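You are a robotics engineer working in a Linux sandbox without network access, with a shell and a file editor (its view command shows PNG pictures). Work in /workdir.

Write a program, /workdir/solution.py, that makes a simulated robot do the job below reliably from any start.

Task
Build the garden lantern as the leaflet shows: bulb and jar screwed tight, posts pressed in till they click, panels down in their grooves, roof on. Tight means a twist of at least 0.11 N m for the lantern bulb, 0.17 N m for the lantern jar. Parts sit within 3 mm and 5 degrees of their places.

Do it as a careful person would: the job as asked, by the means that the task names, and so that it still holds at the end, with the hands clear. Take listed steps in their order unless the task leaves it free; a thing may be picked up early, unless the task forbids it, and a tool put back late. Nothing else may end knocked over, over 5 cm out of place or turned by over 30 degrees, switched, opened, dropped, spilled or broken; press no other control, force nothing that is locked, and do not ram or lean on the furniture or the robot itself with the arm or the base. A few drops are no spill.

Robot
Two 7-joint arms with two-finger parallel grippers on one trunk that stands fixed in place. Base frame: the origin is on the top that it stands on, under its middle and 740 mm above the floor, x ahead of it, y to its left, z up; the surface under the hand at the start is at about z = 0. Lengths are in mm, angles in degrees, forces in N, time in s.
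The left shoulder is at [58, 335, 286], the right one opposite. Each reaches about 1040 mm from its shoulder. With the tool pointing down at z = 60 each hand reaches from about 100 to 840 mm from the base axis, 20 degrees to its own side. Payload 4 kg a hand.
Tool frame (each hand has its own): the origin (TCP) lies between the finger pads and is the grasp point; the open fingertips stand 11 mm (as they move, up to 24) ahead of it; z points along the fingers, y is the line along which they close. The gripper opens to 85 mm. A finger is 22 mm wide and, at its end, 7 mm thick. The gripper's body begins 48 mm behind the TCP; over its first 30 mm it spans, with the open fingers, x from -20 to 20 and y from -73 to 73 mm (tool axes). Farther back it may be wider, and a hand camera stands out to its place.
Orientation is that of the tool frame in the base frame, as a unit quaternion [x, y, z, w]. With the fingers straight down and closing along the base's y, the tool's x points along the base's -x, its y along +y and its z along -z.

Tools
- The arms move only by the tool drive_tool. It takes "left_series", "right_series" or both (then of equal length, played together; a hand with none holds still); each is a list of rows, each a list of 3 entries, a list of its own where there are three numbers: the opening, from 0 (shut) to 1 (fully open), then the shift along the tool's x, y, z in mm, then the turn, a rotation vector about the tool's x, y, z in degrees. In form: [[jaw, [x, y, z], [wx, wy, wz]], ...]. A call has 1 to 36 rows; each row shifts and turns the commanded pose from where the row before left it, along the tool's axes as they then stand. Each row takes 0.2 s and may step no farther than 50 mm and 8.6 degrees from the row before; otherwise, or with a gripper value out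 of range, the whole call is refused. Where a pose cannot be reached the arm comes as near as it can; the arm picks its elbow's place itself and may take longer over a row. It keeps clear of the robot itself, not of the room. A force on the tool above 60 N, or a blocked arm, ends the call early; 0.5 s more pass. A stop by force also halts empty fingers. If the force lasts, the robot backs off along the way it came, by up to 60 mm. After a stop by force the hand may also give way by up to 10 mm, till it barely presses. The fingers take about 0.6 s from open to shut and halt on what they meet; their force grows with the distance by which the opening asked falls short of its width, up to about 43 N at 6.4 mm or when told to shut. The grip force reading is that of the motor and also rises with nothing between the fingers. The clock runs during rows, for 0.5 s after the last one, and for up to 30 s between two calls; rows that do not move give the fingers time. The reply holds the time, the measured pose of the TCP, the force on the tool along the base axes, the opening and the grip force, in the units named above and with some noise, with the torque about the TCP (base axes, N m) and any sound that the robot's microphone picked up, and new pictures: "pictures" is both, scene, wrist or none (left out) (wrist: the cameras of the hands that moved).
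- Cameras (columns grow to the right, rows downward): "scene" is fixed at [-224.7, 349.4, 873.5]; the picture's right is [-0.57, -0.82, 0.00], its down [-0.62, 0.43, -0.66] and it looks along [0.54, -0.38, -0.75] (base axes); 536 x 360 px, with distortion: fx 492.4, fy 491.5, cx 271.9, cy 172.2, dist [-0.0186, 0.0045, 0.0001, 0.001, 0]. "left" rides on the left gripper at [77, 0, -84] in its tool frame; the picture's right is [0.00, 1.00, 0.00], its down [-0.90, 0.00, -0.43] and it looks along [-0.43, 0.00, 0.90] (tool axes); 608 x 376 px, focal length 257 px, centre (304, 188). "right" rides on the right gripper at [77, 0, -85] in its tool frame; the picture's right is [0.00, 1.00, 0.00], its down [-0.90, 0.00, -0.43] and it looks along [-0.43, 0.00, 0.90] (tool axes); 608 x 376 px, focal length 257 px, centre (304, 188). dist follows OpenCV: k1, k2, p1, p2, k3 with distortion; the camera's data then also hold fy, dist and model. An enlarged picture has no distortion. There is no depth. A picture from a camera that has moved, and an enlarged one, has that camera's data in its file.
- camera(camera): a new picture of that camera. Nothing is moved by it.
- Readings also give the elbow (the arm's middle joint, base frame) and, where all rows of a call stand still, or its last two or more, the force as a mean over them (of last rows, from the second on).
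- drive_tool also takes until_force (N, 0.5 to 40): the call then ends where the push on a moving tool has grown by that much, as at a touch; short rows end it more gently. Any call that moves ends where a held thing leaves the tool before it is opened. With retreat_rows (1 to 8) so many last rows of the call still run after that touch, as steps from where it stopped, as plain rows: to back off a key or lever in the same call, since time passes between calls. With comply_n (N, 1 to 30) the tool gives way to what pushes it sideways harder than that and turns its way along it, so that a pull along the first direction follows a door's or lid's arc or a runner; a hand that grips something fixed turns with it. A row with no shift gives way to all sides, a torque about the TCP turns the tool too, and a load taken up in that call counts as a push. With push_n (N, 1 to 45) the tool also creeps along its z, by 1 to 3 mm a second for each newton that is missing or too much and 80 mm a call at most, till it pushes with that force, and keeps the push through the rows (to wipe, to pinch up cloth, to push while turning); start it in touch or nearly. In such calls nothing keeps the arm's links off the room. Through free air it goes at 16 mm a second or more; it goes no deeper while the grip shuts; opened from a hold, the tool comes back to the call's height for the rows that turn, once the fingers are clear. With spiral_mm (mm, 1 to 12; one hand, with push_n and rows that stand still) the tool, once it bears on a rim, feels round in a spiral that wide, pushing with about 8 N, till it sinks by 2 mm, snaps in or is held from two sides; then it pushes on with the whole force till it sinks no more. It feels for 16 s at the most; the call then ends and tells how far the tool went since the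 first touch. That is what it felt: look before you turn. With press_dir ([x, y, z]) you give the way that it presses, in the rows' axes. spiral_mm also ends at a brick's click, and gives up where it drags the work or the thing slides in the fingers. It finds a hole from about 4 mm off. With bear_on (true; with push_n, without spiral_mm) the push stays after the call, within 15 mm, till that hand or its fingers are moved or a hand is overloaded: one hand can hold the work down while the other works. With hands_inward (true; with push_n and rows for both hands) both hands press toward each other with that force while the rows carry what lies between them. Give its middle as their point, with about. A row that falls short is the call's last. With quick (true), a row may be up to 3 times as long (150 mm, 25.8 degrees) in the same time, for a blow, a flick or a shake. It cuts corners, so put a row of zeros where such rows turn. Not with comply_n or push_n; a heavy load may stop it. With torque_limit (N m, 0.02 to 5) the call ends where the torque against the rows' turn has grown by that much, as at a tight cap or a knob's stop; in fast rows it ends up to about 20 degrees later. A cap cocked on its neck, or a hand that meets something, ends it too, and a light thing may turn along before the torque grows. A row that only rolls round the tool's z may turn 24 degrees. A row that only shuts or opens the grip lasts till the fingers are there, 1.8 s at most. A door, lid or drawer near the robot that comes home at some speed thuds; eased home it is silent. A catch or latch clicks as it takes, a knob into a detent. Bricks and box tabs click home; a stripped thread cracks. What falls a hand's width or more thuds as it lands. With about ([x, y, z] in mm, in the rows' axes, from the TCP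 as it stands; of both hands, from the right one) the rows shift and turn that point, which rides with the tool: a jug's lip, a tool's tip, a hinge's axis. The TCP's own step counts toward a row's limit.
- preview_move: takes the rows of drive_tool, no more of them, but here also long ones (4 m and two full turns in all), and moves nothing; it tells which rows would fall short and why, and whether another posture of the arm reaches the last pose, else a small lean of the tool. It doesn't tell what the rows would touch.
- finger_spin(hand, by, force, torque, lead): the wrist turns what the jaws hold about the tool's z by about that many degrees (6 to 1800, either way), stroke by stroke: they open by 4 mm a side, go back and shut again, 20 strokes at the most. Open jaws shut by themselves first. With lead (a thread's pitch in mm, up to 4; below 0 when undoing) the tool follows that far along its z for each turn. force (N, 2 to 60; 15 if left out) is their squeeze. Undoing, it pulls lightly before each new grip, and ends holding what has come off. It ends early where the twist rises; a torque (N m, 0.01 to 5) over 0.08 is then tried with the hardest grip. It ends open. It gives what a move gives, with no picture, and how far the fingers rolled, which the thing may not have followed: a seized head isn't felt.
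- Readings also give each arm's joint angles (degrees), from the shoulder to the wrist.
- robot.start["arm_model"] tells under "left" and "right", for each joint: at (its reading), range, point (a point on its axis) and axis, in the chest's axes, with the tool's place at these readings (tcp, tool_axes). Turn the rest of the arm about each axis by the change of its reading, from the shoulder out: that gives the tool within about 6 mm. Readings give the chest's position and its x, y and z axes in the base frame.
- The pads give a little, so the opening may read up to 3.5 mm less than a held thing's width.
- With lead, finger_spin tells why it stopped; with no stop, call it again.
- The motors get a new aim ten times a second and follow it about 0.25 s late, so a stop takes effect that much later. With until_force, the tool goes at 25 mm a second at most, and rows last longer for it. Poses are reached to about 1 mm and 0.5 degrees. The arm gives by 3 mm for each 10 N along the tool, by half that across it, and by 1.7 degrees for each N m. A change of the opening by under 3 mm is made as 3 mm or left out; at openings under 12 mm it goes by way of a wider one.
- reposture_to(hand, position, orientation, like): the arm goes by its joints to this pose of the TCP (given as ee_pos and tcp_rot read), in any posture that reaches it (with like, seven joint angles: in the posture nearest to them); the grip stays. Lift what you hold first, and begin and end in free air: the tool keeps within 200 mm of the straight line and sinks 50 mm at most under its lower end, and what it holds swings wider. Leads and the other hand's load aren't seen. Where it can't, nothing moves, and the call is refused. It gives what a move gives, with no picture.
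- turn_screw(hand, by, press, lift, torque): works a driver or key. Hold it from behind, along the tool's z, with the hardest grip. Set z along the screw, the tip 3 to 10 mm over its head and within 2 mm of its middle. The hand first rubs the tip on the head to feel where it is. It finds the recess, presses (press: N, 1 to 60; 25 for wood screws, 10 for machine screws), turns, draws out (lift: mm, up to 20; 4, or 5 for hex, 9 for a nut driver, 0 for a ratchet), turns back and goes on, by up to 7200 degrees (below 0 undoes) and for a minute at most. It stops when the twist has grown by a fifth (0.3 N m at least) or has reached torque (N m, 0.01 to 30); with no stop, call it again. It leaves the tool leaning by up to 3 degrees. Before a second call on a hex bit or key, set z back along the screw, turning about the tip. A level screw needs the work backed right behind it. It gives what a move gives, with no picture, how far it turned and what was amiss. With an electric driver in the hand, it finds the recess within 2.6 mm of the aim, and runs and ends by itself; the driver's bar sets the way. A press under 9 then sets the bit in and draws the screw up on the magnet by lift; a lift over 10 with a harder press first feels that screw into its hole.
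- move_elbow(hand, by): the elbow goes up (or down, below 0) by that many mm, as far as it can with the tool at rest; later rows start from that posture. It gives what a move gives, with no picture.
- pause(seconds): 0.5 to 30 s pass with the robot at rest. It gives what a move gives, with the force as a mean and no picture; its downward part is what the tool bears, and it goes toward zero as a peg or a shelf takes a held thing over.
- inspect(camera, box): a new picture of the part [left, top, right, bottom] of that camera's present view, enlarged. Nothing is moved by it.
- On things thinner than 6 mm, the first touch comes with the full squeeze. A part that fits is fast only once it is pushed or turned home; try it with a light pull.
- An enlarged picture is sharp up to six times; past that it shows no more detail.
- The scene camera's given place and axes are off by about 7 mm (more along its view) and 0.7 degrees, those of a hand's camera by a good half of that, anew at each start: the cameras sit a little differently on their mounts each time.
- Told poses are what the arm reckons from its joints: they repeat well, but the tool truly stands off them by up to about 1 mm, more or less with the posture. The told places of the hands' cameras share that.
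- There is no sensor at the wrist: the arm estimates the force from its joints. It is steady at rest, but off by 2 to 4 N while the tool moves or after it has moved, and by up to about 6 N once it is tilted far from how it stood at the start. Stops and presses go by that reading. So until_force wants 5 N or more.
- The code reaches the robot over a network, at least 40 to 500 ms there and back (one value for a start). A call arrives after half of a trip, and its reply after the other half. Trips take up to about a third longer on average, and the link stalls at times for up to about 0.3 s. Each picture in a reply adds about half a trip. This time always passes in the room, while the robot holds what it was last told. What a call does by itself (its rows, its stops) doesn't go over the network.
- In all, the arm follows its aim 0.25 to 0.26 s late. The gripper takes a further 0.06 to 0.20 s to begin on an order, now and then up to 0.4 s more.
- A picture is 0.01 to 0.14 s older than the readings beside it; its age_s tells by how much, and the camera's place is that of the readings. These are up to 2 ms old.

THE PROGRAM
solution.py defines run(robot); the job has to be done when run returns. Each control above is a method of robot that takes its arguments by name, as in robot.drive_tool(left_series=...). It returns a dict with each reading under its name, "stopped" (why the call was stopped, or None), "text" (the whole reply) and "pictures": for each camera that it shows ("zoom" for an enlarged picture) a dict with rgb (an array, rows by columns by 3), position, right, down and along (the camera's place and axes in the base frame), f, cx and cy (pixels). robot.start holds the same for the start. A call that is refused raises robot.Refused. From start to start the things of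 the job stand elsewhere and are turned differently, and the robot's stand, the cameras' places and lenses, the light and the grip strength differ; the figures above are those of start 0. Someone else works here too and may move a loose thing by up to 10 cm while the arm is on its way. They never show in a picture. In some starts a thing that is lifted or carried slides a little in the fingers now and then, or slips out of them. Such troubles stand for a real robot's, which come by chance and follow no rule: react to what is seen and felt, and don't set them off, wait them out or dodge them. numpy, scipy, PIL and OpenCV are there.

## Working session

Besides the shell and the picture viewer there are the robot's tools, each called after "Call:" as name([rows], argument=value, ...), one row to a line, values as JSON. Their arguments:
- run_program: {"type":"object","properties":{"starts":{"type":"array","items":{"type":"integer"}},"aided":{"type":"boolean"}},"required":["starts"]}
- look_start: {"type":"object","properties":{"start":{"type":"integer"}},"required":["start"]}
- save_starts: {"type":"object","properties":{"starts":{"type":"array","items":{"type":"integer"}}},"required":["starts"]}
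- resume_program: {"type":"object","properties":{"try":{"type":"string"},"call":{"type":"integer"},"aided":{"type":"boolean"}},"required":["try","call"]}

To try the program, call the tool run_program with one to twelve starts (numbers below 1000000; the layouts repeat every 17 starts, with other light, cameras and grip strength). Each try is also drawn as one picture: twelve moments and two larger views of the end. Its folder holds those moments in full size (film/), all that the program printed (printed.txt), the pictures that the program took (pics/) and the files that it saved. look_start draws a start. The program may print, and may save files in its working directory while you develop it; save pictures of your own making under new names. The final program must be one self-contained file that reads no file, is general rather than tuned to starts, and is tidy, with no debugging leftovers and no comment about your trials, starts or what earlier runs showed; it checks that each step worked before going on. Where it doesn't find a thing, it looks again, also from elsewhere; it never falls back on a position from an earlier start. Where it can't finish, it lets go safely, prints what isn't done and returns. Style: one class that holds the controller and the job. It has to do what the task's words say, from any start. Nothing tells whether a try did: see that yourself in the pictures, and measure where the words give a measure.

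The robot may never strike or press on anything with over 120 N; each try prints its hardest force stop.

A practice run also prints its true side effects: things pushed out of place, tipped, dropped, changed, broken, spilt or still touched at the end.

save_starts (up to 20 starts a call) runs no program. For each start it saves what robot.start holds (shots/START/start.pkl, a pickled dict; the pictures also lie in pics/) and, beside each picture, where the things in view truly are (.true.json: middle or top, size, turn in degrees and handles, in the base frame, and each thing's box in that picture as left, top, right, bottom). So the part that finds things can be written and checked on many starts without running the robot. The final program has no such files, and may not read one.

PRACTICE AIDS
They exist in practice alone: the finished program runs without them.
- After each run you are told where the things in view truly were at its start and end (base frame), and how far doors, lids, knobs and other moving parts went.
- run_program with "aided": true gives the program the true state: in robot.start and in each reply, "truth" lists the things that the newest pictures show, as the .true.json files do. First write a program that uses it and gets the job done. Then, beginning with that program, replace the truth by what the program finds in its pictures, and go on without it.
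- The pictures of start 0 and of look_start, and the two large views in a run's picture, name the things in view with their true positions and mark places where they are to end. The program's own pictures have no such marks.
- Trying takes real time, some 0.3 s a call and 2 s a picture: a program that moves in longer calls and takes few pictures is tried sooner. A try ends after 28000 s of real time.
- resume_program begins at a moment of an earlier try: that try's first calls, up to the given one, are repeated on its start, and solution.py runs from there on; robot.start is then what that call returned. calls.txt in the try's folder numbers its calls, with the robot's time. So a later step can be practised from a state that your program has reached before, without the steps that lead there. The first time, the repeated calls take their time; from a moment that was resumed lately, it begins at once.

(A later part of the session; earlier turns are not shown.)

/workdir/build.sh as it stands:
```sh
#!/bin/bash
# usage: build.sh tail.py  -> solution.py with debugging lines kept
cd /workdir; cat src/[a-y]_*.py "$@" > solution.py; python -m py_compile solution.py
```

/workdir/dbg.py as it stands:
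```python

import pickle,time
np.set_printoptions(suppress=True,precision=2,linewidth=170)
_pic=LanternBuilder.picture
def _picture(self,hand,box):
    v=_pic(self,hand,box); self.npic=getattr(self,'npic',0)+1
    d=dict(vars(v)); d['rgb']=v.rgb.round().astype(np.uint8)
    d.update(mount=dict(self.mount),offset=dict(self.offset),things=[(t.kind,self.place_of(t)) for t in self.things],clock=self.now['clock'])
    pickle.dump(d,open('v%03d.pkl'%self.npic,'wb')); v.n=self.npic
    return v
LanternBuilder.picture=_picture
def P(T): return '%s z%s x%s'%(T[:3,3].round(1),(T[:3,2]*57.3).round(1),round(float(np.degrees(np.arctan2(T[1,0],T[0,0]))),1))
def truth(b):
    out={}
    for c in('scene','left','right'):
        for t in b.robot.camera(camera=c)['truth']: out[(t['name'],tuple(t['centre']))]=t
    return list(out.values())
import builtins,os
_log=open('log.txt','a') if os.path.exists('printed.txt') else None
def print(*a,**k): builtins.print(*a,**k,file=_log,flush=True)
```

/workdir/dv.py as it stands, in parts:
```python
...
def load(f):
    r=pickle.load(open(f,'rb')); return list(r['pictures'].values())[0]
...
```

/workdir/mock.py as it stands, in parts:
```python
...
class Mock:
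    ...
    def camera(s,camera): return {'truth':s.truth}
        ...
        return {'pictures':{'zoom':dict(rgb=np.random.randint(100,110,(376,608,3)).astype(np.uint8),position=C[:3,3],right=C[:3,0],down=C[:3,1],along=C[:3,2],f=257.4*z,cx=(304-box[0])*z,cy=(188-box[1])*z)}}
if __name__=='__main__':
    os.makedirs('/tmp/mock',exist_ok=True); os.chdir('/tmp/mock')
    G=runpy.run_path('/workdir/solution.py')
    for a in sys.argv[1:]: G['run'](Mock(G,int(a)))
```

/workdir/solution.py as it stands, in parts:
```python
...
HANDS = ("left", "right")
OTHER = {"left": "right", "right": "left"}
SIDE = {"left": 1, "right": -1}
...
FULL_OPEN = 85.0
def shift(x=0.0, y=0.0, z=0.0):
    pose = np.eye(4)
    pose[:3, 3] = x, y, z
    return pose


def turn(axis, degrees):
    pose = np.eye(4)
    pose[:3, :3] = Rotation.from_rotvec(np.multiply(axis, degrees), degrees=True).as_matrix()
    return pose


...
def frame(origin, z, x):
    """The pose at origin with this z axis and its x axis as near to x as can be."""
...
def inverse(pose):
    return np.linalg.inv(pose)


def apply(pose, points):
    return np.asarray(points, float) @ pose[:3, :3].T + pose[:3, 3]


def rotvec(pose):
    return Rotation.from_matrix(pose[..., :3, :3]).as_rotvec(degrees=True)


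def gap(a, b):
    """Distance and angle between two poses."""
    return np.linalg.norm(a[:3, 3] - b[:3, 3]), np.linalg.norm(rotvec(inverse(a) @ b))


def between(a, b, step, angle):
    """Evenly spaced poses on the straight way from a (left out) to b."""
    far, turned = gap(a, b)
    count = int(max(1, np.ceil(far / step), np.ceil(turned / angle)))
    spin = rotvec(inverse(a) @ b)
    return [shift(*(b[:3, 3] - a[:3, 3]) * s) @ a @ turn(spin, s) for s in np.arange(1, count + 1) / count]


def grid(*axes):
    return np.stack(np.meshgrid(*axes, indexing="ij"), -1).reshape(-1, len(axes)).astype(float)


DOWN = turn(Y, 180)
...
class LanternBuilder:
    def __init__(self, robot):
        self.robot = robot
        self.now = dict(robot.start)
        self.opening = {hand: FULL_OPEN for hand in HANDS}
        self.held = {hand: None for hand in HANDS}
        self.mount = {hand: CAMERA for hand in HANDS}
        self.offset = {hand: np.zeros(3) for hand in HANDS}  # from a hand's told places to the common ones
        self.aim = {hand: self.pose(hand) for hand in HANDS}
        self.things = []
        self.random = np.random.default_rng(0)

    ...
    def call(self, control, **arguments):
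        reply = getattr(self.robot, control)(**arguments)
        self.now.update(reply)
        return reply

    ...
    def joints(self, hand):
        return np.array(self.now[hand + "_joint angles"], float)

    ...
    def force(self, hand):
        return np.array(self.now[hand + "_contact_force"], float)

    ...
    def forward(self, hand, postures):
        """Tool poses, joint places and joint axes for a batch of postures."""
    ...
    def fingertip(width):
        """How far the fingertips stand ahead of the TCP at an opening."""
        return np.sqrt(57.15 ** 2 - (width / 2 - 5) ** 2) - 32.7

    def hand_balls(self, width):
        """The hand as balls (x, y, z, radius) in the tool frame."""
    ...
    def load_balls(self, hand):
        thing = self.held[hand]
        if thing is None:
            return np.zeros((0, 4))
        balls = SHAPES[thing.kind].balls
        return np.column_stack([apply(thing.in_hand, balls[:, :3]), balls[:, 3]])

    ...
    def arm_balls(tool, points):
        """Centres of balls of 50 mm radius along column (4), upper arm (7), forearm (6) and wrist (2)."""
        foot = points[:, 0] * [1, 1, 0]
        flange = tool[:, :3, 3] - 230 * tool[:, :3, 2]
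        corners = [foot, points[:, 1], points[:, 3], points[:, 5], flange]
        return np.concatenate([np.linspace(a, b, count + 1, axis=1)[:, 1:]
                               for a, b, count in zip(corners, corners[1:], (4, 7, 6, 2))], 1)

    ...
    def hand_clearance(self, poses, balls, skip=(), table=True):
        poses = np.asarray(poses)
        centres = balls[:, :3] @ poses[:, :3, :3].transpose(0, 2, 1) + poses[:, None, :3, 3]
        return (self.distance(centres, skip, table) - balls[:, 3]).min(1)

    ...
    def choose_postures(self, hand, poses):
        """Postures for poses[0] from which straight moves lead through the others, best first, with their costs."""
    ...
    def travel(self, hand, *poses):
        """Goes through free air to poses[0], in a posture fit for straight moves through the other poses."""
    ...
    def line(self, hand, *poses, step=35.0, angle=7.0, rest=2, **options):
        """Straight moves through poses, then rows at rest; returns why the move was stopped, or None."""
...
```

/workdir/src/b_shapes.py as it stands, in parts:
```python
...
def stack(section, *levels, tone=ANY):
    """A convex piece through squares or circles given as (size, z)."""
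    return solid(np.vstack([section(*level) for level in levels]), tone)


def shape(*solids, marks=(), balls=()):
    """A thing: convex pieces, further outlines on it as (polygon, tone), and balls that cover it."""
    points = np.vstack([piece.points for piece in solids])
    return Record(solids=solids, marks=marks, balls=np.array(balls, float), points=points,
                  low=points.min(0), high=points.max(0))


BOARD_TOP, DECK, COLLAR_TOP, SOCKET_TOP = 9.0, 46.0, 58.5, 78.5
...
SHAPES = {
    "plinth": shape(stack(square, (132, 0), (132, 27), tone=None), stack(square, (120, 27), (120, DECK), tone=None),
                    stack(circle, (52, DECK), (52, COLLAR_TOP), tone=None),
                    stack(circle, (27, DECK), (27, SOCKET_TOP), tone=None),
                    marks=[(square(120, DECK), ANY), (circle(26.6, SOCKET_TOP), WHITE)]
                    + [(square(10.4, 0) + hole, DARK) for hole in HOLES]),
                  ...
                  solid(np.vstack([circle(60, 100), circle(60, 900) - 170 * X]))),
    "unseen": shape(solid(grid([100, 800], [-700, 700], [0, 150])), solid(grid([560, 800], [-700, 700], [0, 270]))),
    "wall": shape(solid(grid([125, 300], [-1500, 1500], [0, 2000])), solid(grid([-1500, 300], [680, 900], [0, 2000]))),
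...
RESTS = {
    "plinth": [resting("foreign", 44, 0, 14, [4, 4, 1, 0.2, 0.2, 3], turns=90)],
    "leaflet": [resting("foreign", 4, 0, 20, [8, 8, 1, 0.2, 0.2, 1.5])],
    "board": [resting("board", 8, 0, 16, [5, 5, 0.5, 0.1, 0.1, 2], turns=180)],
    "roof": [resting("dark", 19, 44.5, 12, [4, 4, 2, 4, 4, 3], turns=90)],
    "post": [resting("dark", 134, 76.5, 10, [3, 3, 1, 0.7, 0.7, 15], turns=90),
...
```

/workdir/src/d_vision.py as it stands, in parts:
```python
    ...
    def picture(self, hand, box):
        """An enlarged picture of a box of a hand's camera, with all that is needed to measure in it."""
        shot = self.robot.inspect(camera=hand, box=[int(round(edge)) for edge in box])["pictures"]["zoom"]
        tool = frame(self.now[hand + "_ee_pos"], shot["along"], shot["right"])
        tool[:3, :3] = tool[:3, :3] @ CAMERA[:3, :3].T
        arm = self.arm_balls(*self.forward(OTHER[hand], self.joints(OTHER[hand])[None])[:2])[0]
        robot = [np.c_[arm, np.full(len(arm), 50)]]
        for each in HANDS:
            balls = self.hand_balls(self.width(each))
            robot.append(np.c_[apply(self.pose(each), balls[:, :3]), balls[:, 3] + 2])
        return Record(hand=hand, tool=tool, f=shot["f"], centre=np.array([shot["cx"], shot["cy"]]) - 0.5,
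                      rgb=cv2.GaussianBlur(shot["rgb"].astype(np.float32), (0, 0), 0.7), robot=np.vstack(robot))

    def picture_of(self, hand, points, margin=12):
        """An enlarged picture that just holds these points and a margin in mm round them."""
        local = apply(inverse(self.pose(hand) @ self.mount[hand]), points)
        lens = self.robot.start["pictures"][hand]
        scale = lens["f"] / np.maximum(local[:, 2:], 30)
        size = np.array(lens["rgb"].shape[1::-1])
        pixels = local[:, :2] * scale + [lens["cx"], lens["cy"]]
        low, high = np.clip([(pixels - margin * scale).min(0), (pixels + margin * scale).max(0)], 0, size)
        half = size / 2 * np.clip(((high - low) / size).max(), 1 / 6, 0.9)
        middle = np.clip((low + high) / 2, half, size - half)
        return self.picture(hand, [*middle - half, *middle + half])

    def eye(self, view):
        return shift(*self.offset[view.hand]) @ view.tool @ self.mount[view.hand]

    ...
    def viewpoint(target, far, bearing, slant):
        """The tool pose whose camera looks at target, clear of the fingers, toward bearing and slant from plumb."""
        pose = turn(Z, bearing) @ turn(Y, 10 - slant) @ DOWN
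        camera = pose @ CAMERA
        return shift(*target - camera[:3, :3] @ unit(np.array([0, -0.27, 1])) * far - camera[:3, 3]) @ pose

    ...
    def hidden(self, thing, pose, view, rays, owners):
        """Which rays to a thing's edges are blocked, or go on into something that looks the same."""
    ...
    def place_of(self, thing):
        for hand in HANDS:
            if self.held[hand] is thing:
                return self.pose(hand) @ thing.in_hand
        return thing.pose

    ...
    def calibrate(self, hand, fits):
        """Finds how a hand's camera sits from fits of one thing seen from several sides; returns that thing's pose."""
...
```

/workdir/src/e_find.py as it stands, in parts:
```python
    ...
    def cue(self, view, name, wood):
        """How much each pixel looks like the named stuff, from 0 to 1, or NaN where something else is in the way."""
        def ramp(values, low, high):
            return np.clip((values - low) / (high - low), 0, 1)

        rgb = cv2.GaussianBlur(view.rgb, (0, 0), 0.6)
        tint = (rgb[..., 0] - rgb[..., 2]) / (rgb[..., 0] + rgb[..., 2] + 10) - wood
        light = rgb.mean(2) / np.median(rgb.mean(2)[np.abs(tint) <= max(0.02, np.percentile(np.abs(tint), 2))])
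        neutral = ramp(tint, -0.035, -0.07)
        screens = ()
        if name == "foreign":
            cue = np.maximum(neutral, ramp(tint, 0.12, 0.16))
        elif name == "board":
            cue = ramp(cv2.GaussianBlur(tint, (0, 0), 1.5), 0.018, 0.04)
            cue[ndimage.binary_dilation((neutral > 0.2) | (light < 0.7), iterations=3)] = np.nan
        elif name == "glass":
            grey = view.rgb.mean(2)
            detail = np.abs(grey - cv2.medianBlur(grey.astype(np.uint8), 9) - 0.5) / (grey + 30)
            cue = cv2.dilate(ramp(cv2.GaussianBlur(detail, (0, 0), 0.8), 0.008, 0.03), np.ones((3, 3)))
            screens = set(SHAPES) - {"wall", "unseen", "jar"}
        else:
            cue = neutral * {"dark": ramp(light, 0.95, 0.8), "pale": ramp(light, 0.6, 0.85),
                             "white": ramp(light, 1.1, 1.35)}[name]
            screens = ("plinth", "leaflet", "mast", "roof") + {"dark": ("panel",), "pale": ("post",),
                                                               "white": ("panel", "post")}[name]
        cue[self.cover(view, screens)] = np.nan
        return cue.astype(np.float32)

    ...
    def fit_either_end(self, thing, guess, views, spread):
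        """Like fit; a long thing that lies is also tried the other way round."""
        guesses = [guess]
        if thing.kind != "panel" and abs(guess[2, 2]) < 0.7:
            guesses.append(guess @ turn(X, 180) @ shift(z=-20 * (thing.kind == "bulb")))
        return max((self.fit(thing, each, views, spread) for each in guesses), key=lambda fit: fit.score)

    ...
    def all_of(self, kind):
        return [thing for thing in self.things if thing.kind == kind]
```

View /workdir/v/a.png

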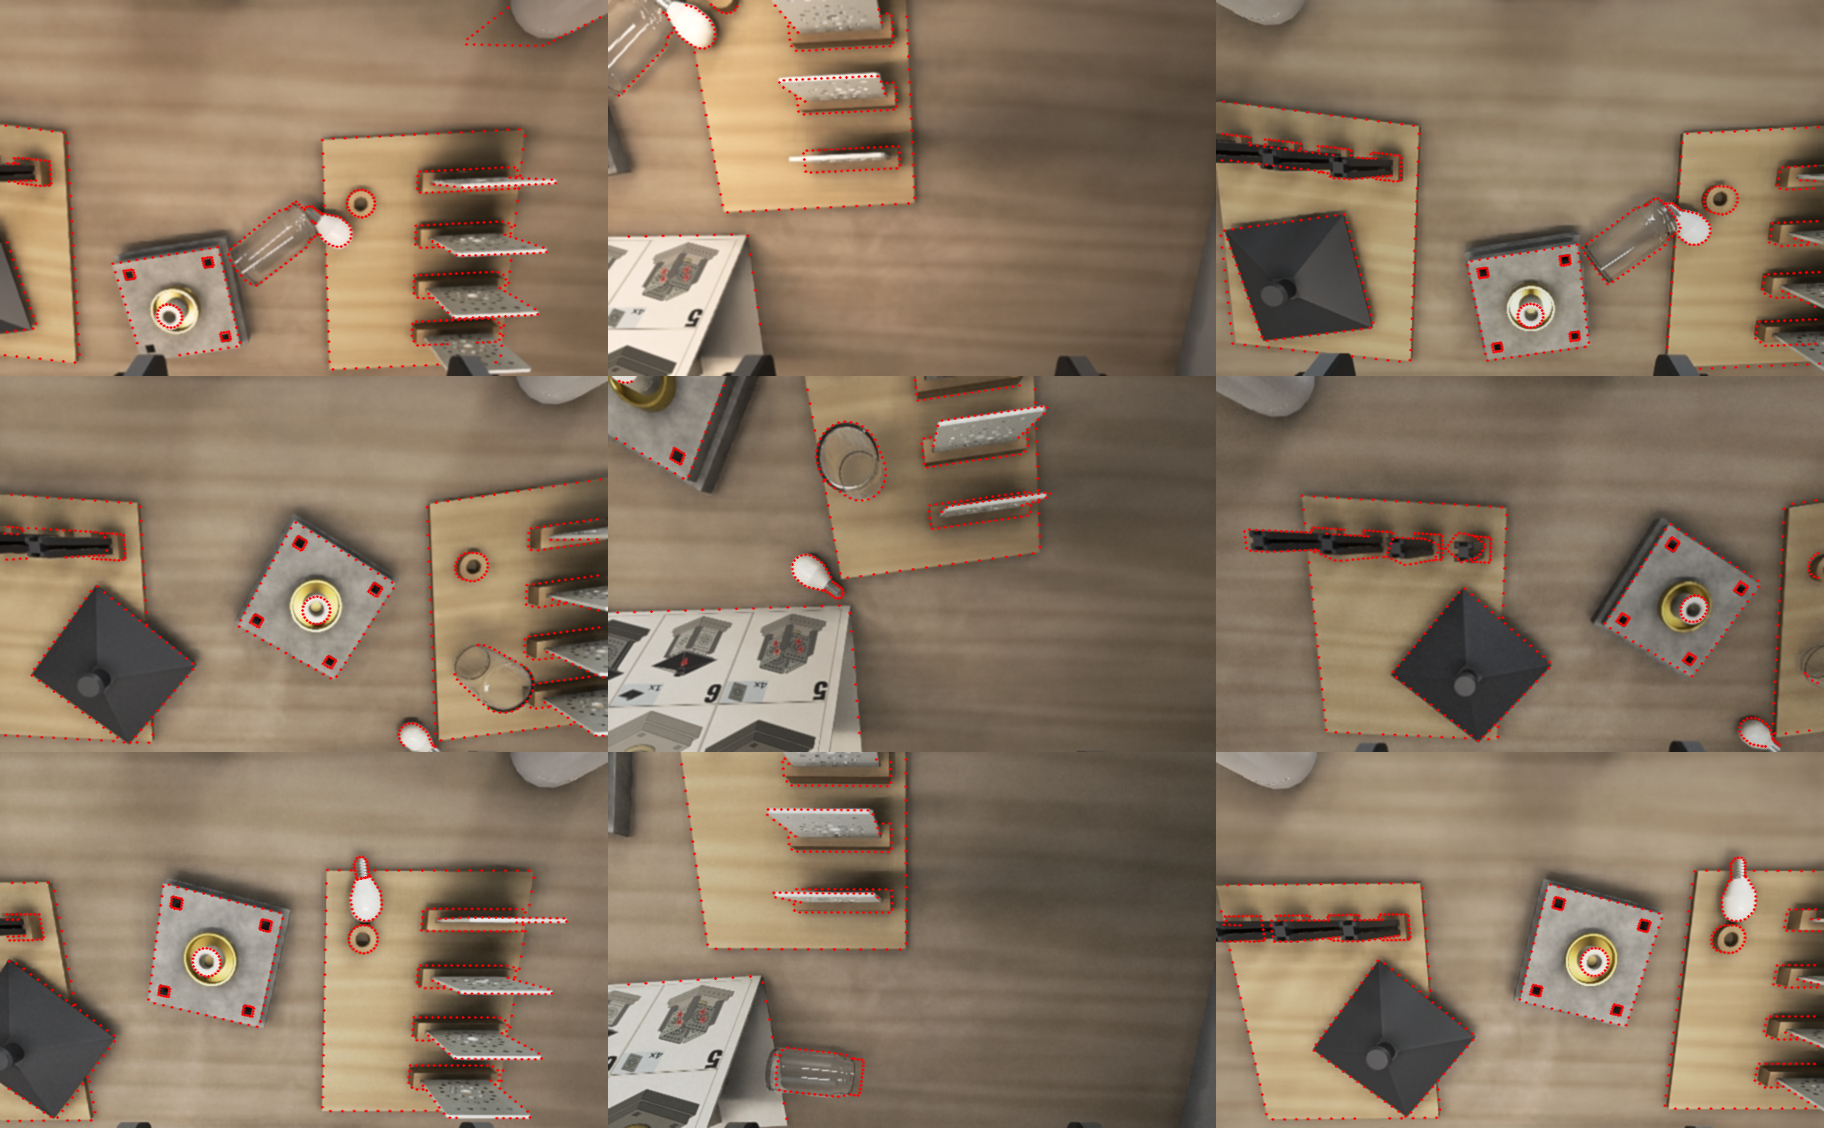

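```bash
cd /workdir; python - <<'E'
s=open('src/d_vision.py').read()
s=s.replace('''        arm = self.arm_balls(*self.forward(OTHER[hand], self.joints(OTHER[hand])[None])[:2])[0]
        robot = [np.c_[arm, np.full(len(arm), 50)]]
        for each in HANDS:
            balls = self.hand_balls(self.width(each))
            robot.append(np.c_[apply(self.pose(each), balls[:, :3]), balls[:, 3] + 2])
''','''        robot = []
        for each in HANDS:
            arm = self.arm_balls(*self.forward(each, self.joints(each)[None])[:2])[0, :4 if each == hand else None]
            balls = self.hand_balls(self.width(each))
            robot += [np.c_[arm, np.full(len(arm), 50)], np.c_[apply(self.pose(each), balls[:, :3]), balls[:, 3] + 2]]
''')
open('src/d_vision.py','w').write(s)
s=open('src/b_shapes.py').read()
s=s.replace('''    "unseen":''','''    "foot": shape(stack(circle, (100, 0), (100, 100))),
    "unseen":''')
s+='''
# How a part is held. From its top: its width there, how far the fingertips reach down it, and the step between rolls.
# Lying: its width, how far the fingertips pass its middle, the places along it, and the leans round its axis.
GRIPS = {
    "bulb": Record(width=31.2, depth=32, roll=30, across=31.2, past=11, along=(8, 3), leans=(0, 10, -10, 20, -20)),
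    "jar": Record(width=51.6, depth=28, roll=30, across=51.6, past=17, along=(0, -12, 12), leans=(0, 12, -12, 24, -24)),
    "post": Record(width=16, depth=30, roll=90, across=16, past=5.5, along=(0, -20, 15), leans=(0,)),
    "panel": Record(width=3, depth=20, roll=180, across=81.2, past=1, along=(0, -20), leans=(0,)),
    "roof": Record(width=25, depth=19, roll=30),
}
'''
open('src/b_shapes.py','w').write(s)
s=open('src/e_find.py').read()
s=s.replace('("plinth", "leaflet", "mast", "roof")','("plinth", "leaflet", "mast", "foot", "roof")')
open('src/e_find.py','w').write(s)
E
cat > src/f_look.py <<'E'

    # ---------------------------------------------------------------- looking round

    def travel_to_best(self, hand, options):
        """Travels to the first pose of the cheapest option (cost, poses, ...) that can be reached, and returns it."""
        rated = []
        for option in sorted(options, key=lambda each: each[0]):
            if len(rated) > 2 and option[0] > min(cost for cost, _ in rated):
                break
            costs = self.choose_postures(hand, option[1])[1]
            if len(costs):
                rated.append((option[0] + costs[0], option))
        for _, option in sorted(rated, key=lambda each: each[0])[:5]:
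            try:
                self.travel(hand, *option[1])
                return option
            except RuntimeError:
                continue
        raise RuntimeError(f"the {hand} hand reaches none of {len(options)} poses")

    def park(self, hand):
        """Takes a hand out of the other's way."""
        self.travel_to_best(hand, [(0, [shift(x, SIDE[hand] * y, 400) @ turn(Z, SIDE[hand] * yaw) @ DOWN])
                                   for x, y in ((380, 420), (380, 380)) for yaw in (0, 90, 180, 270)])

    def scan(self, hand, places):
        """Wide pictures of the table from above these places."""
        views = []
        for x, y in places:
            try:
                self.travel(hand, shift(x, y, 380) @ turn(Y, 8 + 10 * (x < 270)) @ DOWN)
            except RuntimeError:
                continue
            views.append(self.picture(hand, [110, 0, 498, 240]))
        return views

    def view_from(self, hand, thing, bearings, slants, far=290, margin=15):
        """A picture of a thing from the handiest of these directions that shows it well."""
        form, options = SHAPES[thing.kind], []
        target = apply(thing.pose, Z * DECK if thing.kind == "plinth" else (form.low + form.high) / 2)
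        balls = self.hand_balls(self.width(hand))
        for bearing, slant in grid(bearings, slants):
            for farther in (0, 60, 120):
                pose = self.viewpoint(target, far + farther, bearing, slant)
                if self.hand_clearance([pose], balls)[0] > 30:
                    view = Record(hand=hand, tool=pose, robot=np.zeros((0, 4)))
                    rays = apply(thing.pose, form.points) + 2 * Z - self.eye(view)[:3, 3]
                    screened = self.hidden(thing, shift(z=-1e4), view, rays, np.full(len(rays), -1)).mean()
                    options.append((300 * screened + farther / 3, [pose]))
                    break
        self.travel_to_best(hand, options)
        return self.picture_of(hand, apply(thing.pose, form.points), margin)

    def calibrate_on(self, plinth, hand):
        """Calibrates a hand's camera on the plinth; returns where that hand takes the plinth to be."""
        fits = []
        for bearing, slants in ((0, (35, 28)), (90, (0, 5)), (180, (10, 15)), (260, (48, 40))):
            view = self.view_from(hand, plinth, SIDE[hand] * bearing + np.array([0, -20, 20]), slants)
            fits.append(self.fit(plinth, plinth.pose, [view], [6, 6, 5, 0.8, 0.8, 2]))
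            print('cal', hand, P(fits[-1].pose), round(fits[-1].score, 2), self.joints(hand))  #DBG
        fits = [fit for fit in fits if fit.score > 0.6]
        if len(fits) < 3:
            raise RuntimeError("the plinth is not seen clearly")
        return self.calibrate(hand, fits)

    def look_round(self):
        """Surveys the table, calibrates both cameras and finds all things."""
        unseen, wall = Record(kind="unseen", pose=np.eye(4)), Record(kind="wall", pose=shift(570, -80))
        self.things = [unseen, wall, Record(kind="mast", pose=np.eye(4))]
        for hand in HANDS:
            column = self.forward(hand, self.joints(hand)[None])[1][0, 0]
            self.things.append(Record(kind="foot", pose=shift(*column[:2])))
            self.line(hand, shift(z=380 - self.aim[hand][2, 3]) @ self.aim[hand], rest=0)
        self.park("left")
        for hand in ("right", "left"):
            self.survey += self.scan(hand, [(x, SIDE[hand] * y) for x, y in ((500, 90), (340, 60), (260, 130), (330, 340), (500, 350))])
        for kind in ("plinth", "leaflet"):
            if not self.find(kind, self.survey):
                raise RuntimeError(f"no {kind} is seen")
        self.things = [thing for thing in self.things if thing is not unseen]
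        self.plinth = self.all_of("plinth")[0]
        leaflet = self.all_of("leaflet")[0]
        wall.pose = shift(*leaflet.pose[:2, 3])
        by_right = self.calibrate_on(self.plinth, "right")
        self.park("right")
        by_left = self.calibrate_on(self.plinth, "left")
        print('plinth', P(by_right), P(by_left))  #DBG
        self.plinth.pose = frame((by_right + by_left)[:3, 3] * [0.5, 0.5, 0], Z, (by_right + by_left)[:3, 0])
        for hand, seen in (("right", by_right), ("left", by_left)):
            self.offset[hand] = apply(self.plinth.pose, Z * DECK) - apply(seen, Z * DECK)
            self.aim[hand] = shift(*self.offset[hand]) @ self.aim[hand]
        leaflet.pose = self.fit(leaflet, leaflet.pose, self.survey, RESTS["leaflet"][0].spread).pose
        self.find_parts()

    def find_parts(self):
        self.find("roof", self.survey)
        for board in self.find("board", self.survey, 2):
            options = [Record(kind=kind, pose=board.pose @ turn(Z, yaw)) for kind in SLOTS for yaw in (0, 180)]
            holder = max(options, key=lambda each: self.fit(each, each.pose, self.survey, [1, 1, 1, 0.1, 0.1, 0.3]).score)
            kind, slots = SLOTS[holder.kind]
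            parts = [Record(kind=kind, pose=holder.pose @ slot, fitted=False) for slot in slots]
            self.things += [holder] + parts
            for part in parts:
                fit = self.fit(part, part.pose, self.survey, [2, 2, 0.5, 0.5, 0.5, 1])
                part.pose = fit.pose
                part.dbg = (1, round(fit.score, 2))  #DBG
                if fit.score < 0.45:
                    self.forget(part)
        for kind, count in COUNTS.items():
            if len(self.all_of(kind)) < count:
                self.find(kind, self.survey, count - len(self.all_of(kind)))
        for thing in self.things: print('  ', thing.kind, P(thing.pose), getattr(thing, 'dbg', ''))  #DBG

    def forget(self, thing):
        self.things = [each for each in self.things if each is not thing]
E
cat >> src/b_shapes.py <<'E'
COUNTS = {"roof": 1, "post": 4, "panel": 4, "bulb": 1, "jar": 1}
SLOTS = {"racks": ("panel", [shift(x, 45, 65) @ turn(Z, 90) for x in (-90, -30, 30, 90)]),
         "stands": ("post", [shift(-95, y, 76.5) for y in (-81, -27, 27, 81)])}
E
cat > src/g_grasp.py <<'E'

    # ---------------------------------------------------------------- taking a part

    @staticmethod
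    def is_upright(thing):
        return thing.pose[2, 2] > 0.85

    def spread_of(self, thing):
        return np.array(RESTS[thing.kind][0 if self.is_upright(thing) != (thing.kind == "jar") else -1].spread, float)

    def top_grips(self, thing):
        """Tool poses, in the part's frame, that hold it from its top."""
        grip = GRIPS[thing.kind]
        height = SHAPES[thing.kind].high[2] - grip.depth + self.fingertip(grip.width)
        return [shift(z=height) @ turn(Z, roll) @ DOWN for roll in range(0, 360, grip.roll)]

    def side_grips(self, thing):
        """Costs and tool poses, in the part's frame, that take it as it lies."""
        grip = GRIPS[thing.kind]
        down = -thing.pose[2, :3] * [1, 1, 0]
        if len(grip.leans) == 1:
            down = max((X, -X, Y, -Y), key=lambda axis: axis @ down)
        return [(2 * abs(lean) + abs(rake) + 10 * number + 6 * short,
                 turn(Z, lean) @ frame(Z * along, down, Z * way) @ turn(Y, rake)
                 @ shift(z=grip.past - short - self.fingertip(grip.across)))
                for number, along in enumerate(grip.along) for lean in grip.leans for way in (1, -1)
                for rake in ((0, 20, -20) if grip.past > 10 else (0,)) for short in ((0, 4) if grip.past > 10 else (0,))]

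    def grasp_options(self, thing):
        """Ways to take a part: (cost, [pose before it, grasp, lifted], grasp in the part's frame, opening, width)."""
        grip, options = GRIPS[thing.kind], []
        upright = self.is_upright(thing)
        width = grip.width if upright else grip.across
        for cost, grasp in [(0, each) for each in self.top_grips(thing)] if upright else self.side_grips(thing):
            pose = thing.pose @ grasp
            back = 22 + (grip.depth if upright else grip.past + min(width / 2, 26))
            poses = [pose @ shift(z=-back), pose, shift(z=60) @ pose]
            way = between(poses[0], pose, 12, 5) + between(pose, poses[2], 20, 5)
            best = None
            for spare in (16, 7):
                opening = min(width + spare, FULL_OPEN)
                room = min(self.hand_clearance(way, self.hand_balls(opening), [thing]).min(),
                           self.hand_clearance([pose], self.hand_balls(width), [thing])[0])
                total = cost + 25 * max(0, 3 - room) + 2 * (16 - spare)
                if room > -1.5 and (best is None or total < best[0]):
                    best = total, poses, grasp, opening, width
            options += [best] if best else []
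        return options

    def measure(self, hand, thing):
        """Measures a loose part from two sides; tells whether it is there."""
        spread = self.spread_of(thing)
        views = [self.view_from(hand, thing, range(0, 360, 45), (5,), margin=25)]
        views.append(self.view_from(hand, thing, range(0, 360, 45), (35,), margin=25))
        fit = self.fit_either_end(thing, thing.pose, views, spread * 1.5)
        print('measure', thing.kind, P(fit.pose), round(fit.score, 2))  #DBG
        if fit.score > 0.45:
            thing.pose = fit.pose
        return fit.score > 0.45

    def pick(self, hand, thing):
        """Takes a part and lifts it; tells whether that worked."""
        _, _, grasp, opening, width = self.travel_to_best(hand, self.grasp_options(thing))
        view = self.picture_of(hand, apply(thing.pose, SHAPES[thing.kind].points))
        spread = np.where(np.abs(thing.pose[2, :3]) > 0.7, 0.3, 2), np.minimum(self.spread_of(thing)[3:], 2)
        fit = self.fit(thing, thing.pose, [view], np.concatenate(spread))
        print('pick', hand, thing.kind, P(fit.pose), round(fit.score, 2), 'moved', np.round(gap(fit.pose, thing.pose), 1), self.joints(hand))  #DBG
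        thing.pose = fit.pose
        self.grip(hand, opening)
        self.line(hand, thing.pose @ grasp @ shift(z=-gap(self.aim[hand], thing.pose @ grasp)[0] + 10), rest=0)
        if self.line(hand, thing.pose @ grasp, step=5, until_force=12):
            print('pick stopped', self.now['stopped'])  #DBG
        found = self.grip(hand, 0)
        print('gripped', found, self.now[hand + '_finger_force'], self.force(hand))  #DBG
        thing.in_hand = inverse(self.pose(hand)) @ thing.pose
        self.held[hand] = thing
        self.line(hand, shift(z=60) @ self.aim[hand], step=10)
        print('lifted', self.width(hand), self.now['stopped'], self.force(hand))  #DBG
        return True

    def hand_over(self, giver, thing):
        """Passes a part that was picked up lying to the other hand, which takes it from its top."""
        taker, grip = OTHER[giver], GRIPS[thing.kind]
        opening = grip.width + 14
        toward_giver = thing.in_hand[2, :3] * [1, 1, 0]
        rolls = [frame(self.top_grips(thing)[0][:3, 3], -Z, np.cross(toward_giver, Z * way)) for way in (1, -1)]
        options = []
        for x, z, slope, swing in grid((330,), (230, 300), (20, 45), (0, 30, -30)):
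            up = turn(Z, swing)[:3, :3] @ turn(X, SIDE[giver] * (90 - slope))[:3, 2]
            pose = frame([x, SIDE[giver] * 60, z], up, -Z) @ inverse(frame([0, 0, 0], Z, toward_giver))
            giving = pose @ inverse(thing.in_hand)
            balls = np.vstack([self.hand_balls(self.width(giver)), self.load_balls(giver)])
            if self.hand_clearance([giving], balls)[0] > 30:
                options.append(((z - 230) / 3 + abs(swing) / 3, [giving]))
        self.travel_to_best(giver, options)
        pose = self.place_of(thing)
        self.grip(taker, FULL_OPEN)
        back = shift(z=-grip.depth - 45)
        grasp = self.travel_to_best(taker, [(0, [pose @ roll @ back, pose @ roll], roll) for roll in rolls])[2]
        fit = self.measure_held(giver, thing)
        self.grip(taker, opening)
        goal = fit.pose @ grasp
        self.line(taker, goal @ shift(z=-grip.depth - 8), rest=0)
        if self.line(taker, goal, step=5, until_force=10):
            print('take stopped', self.now['stopped'])  #DBG
        print('taken', self.grip(taker, 0), self.force(taker), self.force(giver), self.joints(giver), self.joints(taker))  #DBG
        self.robot.camera(camera='scene'); self.picture_of(giver, apply(fit.pose, SHAPES[thing.kind].points))  #DBG
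        thing.in_hand = inverse(grasp)
        self.held[giver], self.held[taker] = None, thing
        self.grip(giver, grip.across + 20)
        self.line(giver, self.aim[giver] @ shift(z=-70), step=15)

    def measure_held(self, hand, thing):
        """Measures with both cameras how a part sits in a hand."""
        pose = self.place_of(thing)
        views = [self.picture_of(each, apply(pose, SHAPES[thing.kind].points)) for each in HANDS]
        fit = self.fit(thing, pose, views, [3, 3, 3, 3, 3, 0.01 if thing.kind in ("bulb", "jar") else 2])
        change = inverse(pose) @ fit.pose  #DBG
        print('held', thing.kind, 'change', change[:3, 3].round(1), rotvec(change).round(1), round(fit.score, 2), 'v', views[0].n)  #DBG
        thing.in_hand = inverse(self.pose(hand)) @ fit.pose
        return fit

    def watch(self, hand):
        """Sets a free hand where its camera has the lantern in view from the side."""
        target = apply(self.plinth.pose, Z * 120)
        poses = [(abs(turned) + abs(slant - 55) + (far - 400) / 2, [self.viewpoint(target, far, SIDE[hand] * -90 + turned, slant)])
                 for far, turned, slant in grid((400, 440), (0, -20, 20, -35, 35), (55, 45))]
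        balls = self.hand_balls(FULL_OPEN)
        self.opening[hand] = FULL_OPEN
        self.travel_to_best(hand, [each for each in poses if self.hand_clearance(each[1], balls)[0] > 30])

    def hover(self, hand, thing, goals, height):
        """Brings a held part over the handiest of its like goals and measures it there; returns that goal."""
        ways = [(0, [shift(z=z) @ goal @ inverse(thing.in_hand) for z in (height + 25, 0, 70)], goal) for goal in goals]
        goal = self.travel_to_best(hand, ways)[2]
        self.measure_held(hand, thing)
        self.line(hand, shift(z=height + 4) @ goal @ inverse(thing.in_hand), step=10, angle=2)
        fit = self.measure_held(hand, thing)
        print('hover off', P(inverse(goal) @ fit.pose), self.joints(hand), self.now['clock'])  #DBG
        return goal
E
cat >> dbg.py <<'E'
def brief(b,h,tag=''):
    skip=('clock','left_','right_','chest','left joints','right joints')
    extra=[l for l in b.now['text'].split('\n') if not l.startswith(skip)]
    print(tag,'t',b.now['clock'],'p',b.pose(h)[:3,3].round(1),'F',b.force(h),'T',b.now[h+'_torque'],'w',b.width(h),'j7',b.joints(h)[6],'|',b.now['stopped'],'|',' / '.join(extra))
def save(b,name):
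    d={k:v for k,v in vars(b).items() if k not in('robot','survey','dbg')}; d['now']={k:v for k,v in b.now.items() if k!='pictures'}
    pickle.dump((d,b.start),open(name+'.ck','wb')); print('CHECKPOINT',name,b.now['clock'])
def restore(robot,path):
    d,start=pickle.load(open('/workdir/runs/'+path+'.ck','rb'))
    b=LanternBuilder.__new__(LanternBuilder); vars(b).update(d); b.robot=robot; b.start=start; b.survey=[]; b.now.update(robot.start); b.npic=0
    return b
def tru(b,h,name):
    for t in b.robot.camera(camera=h).get('truth',[]):
        if name in t['name'] and np.hypot(*(np.array(t['centre'][:2])-b.plinth.pose[:2,3]))<90: print('   TRUE',{k:v for k,v in t.items() if k!='size'})
E
sed -i 's/self.robot.start\[/self.start[/; s/^        self.now = dict(robot.start)/        self.start = robot.start\n        self.now = dict(robot.start)/' src/*.py
cat > e5.py <<'E'
def run(robot):
    b=LanternBuilder(robot)
    b.look_round(); save(b,'looked')
    bulb=b.all_of('bulb')[0]
    b.measure('left',bulb); b.pick('left',bulb); b.hand_over('left',bulb); b.watch('left')
    goals=[b.plinth.pose@shift(z=SOCKET_TOP+12)@turn(Z,a) for a in range(0,360,45)]
    b.goal=b.hover('right',bulb,goals,19); tru(b,'left','bulb'); b.call('pause',seconds=.5); save(b,'bulbhover')
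E
cat > mockjob.py <<'E'
"""Runs solution.py's planning on the mock robot with perception replaced by the truth."""
import runpy,sys,os,time,traceback,numpy as np,mock
os.makedirs('/tmp/mock',exist_ok=True); os.chdir('/tmp/mock')
G={};exec(compile(open('/workdir/solution.py').read(),'/workdir/solution.py','exec'),G);globals().update({k:v for k,v in G.items() if not k.startswith('__')})
def true_pose(t):
    k=t['name'].split()[-1];c=t['centre'];y=t['yaw']
    if k in('plinth',):return shift(*c[:2])@turn(Z,y)
    if k in('board','leaflet'):return shift(*c[:2])@turn(Z,y+90)
    if t['tilt']>45:return shift(*c)@turn(Z,y+(90 if k=='bulb' else 90))@turn(Y,-t['tilt'])
    return shift(*c)@turn(Z,y)
def find(self,kind,views,count=1):
    out=[Record(kind=kind,pose=true_pose(t),fitted=False,name=t['name']) for t in self.robot.truth if t['name'].endswith(kind)];self.things+=out;return out
def fit(self,thing,guess,views,spread):
    s=.9
    if thing.kind in SLOTS: s=.9 if guess[0,0]>0 and (guess[1,3]>0)==(thing.kind=='racks') else .1
    return Record(pose=guess,score=s,seen=[])
L=LanternBuilder;L.find=find;L.fit=fit;L.calibrate=lambda self,h,f:f[0].pose
L.picture=lambda self,h,box:Record(n=0,**vars(G['_pic'](self,h,box)))
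if __name__=='__main__':
  G['_log']=open('/tmp/mock/log.txt','w')
  for a in sys.argv[1:]:
    m=mock.Mock(G,int(a));t=time.time()
    try:run(m);r='ok'
    except Exception as e:r=repr(e)+' '+' < '.join(f'{f.name}:{f.lineno}' for f in traceback.extract_tb(e.__traceback__)[:0:-1])
    sys.stdout.write(f'{a} {r} clock {m.t:.0f} calls {m.calls} cpu {time.time()-t:.0f}\n')
E
./build.sh dbg.py e5.py; python mockjob.py 0 12 15
```

```text
0 RuntimeError('the right hand reaches none of 2 poses') travel_to_best:786 < hand_over:981 < run:1061 clock 89 calls 34 cpu 8
12 RuntimeError('the left hand reaches none of 0 poses') travel_to_best:786 < pick:945 < run:1061 clock 88 calls 32 cpu 4
15 ok clock 151 calls 65 cpu 8
```

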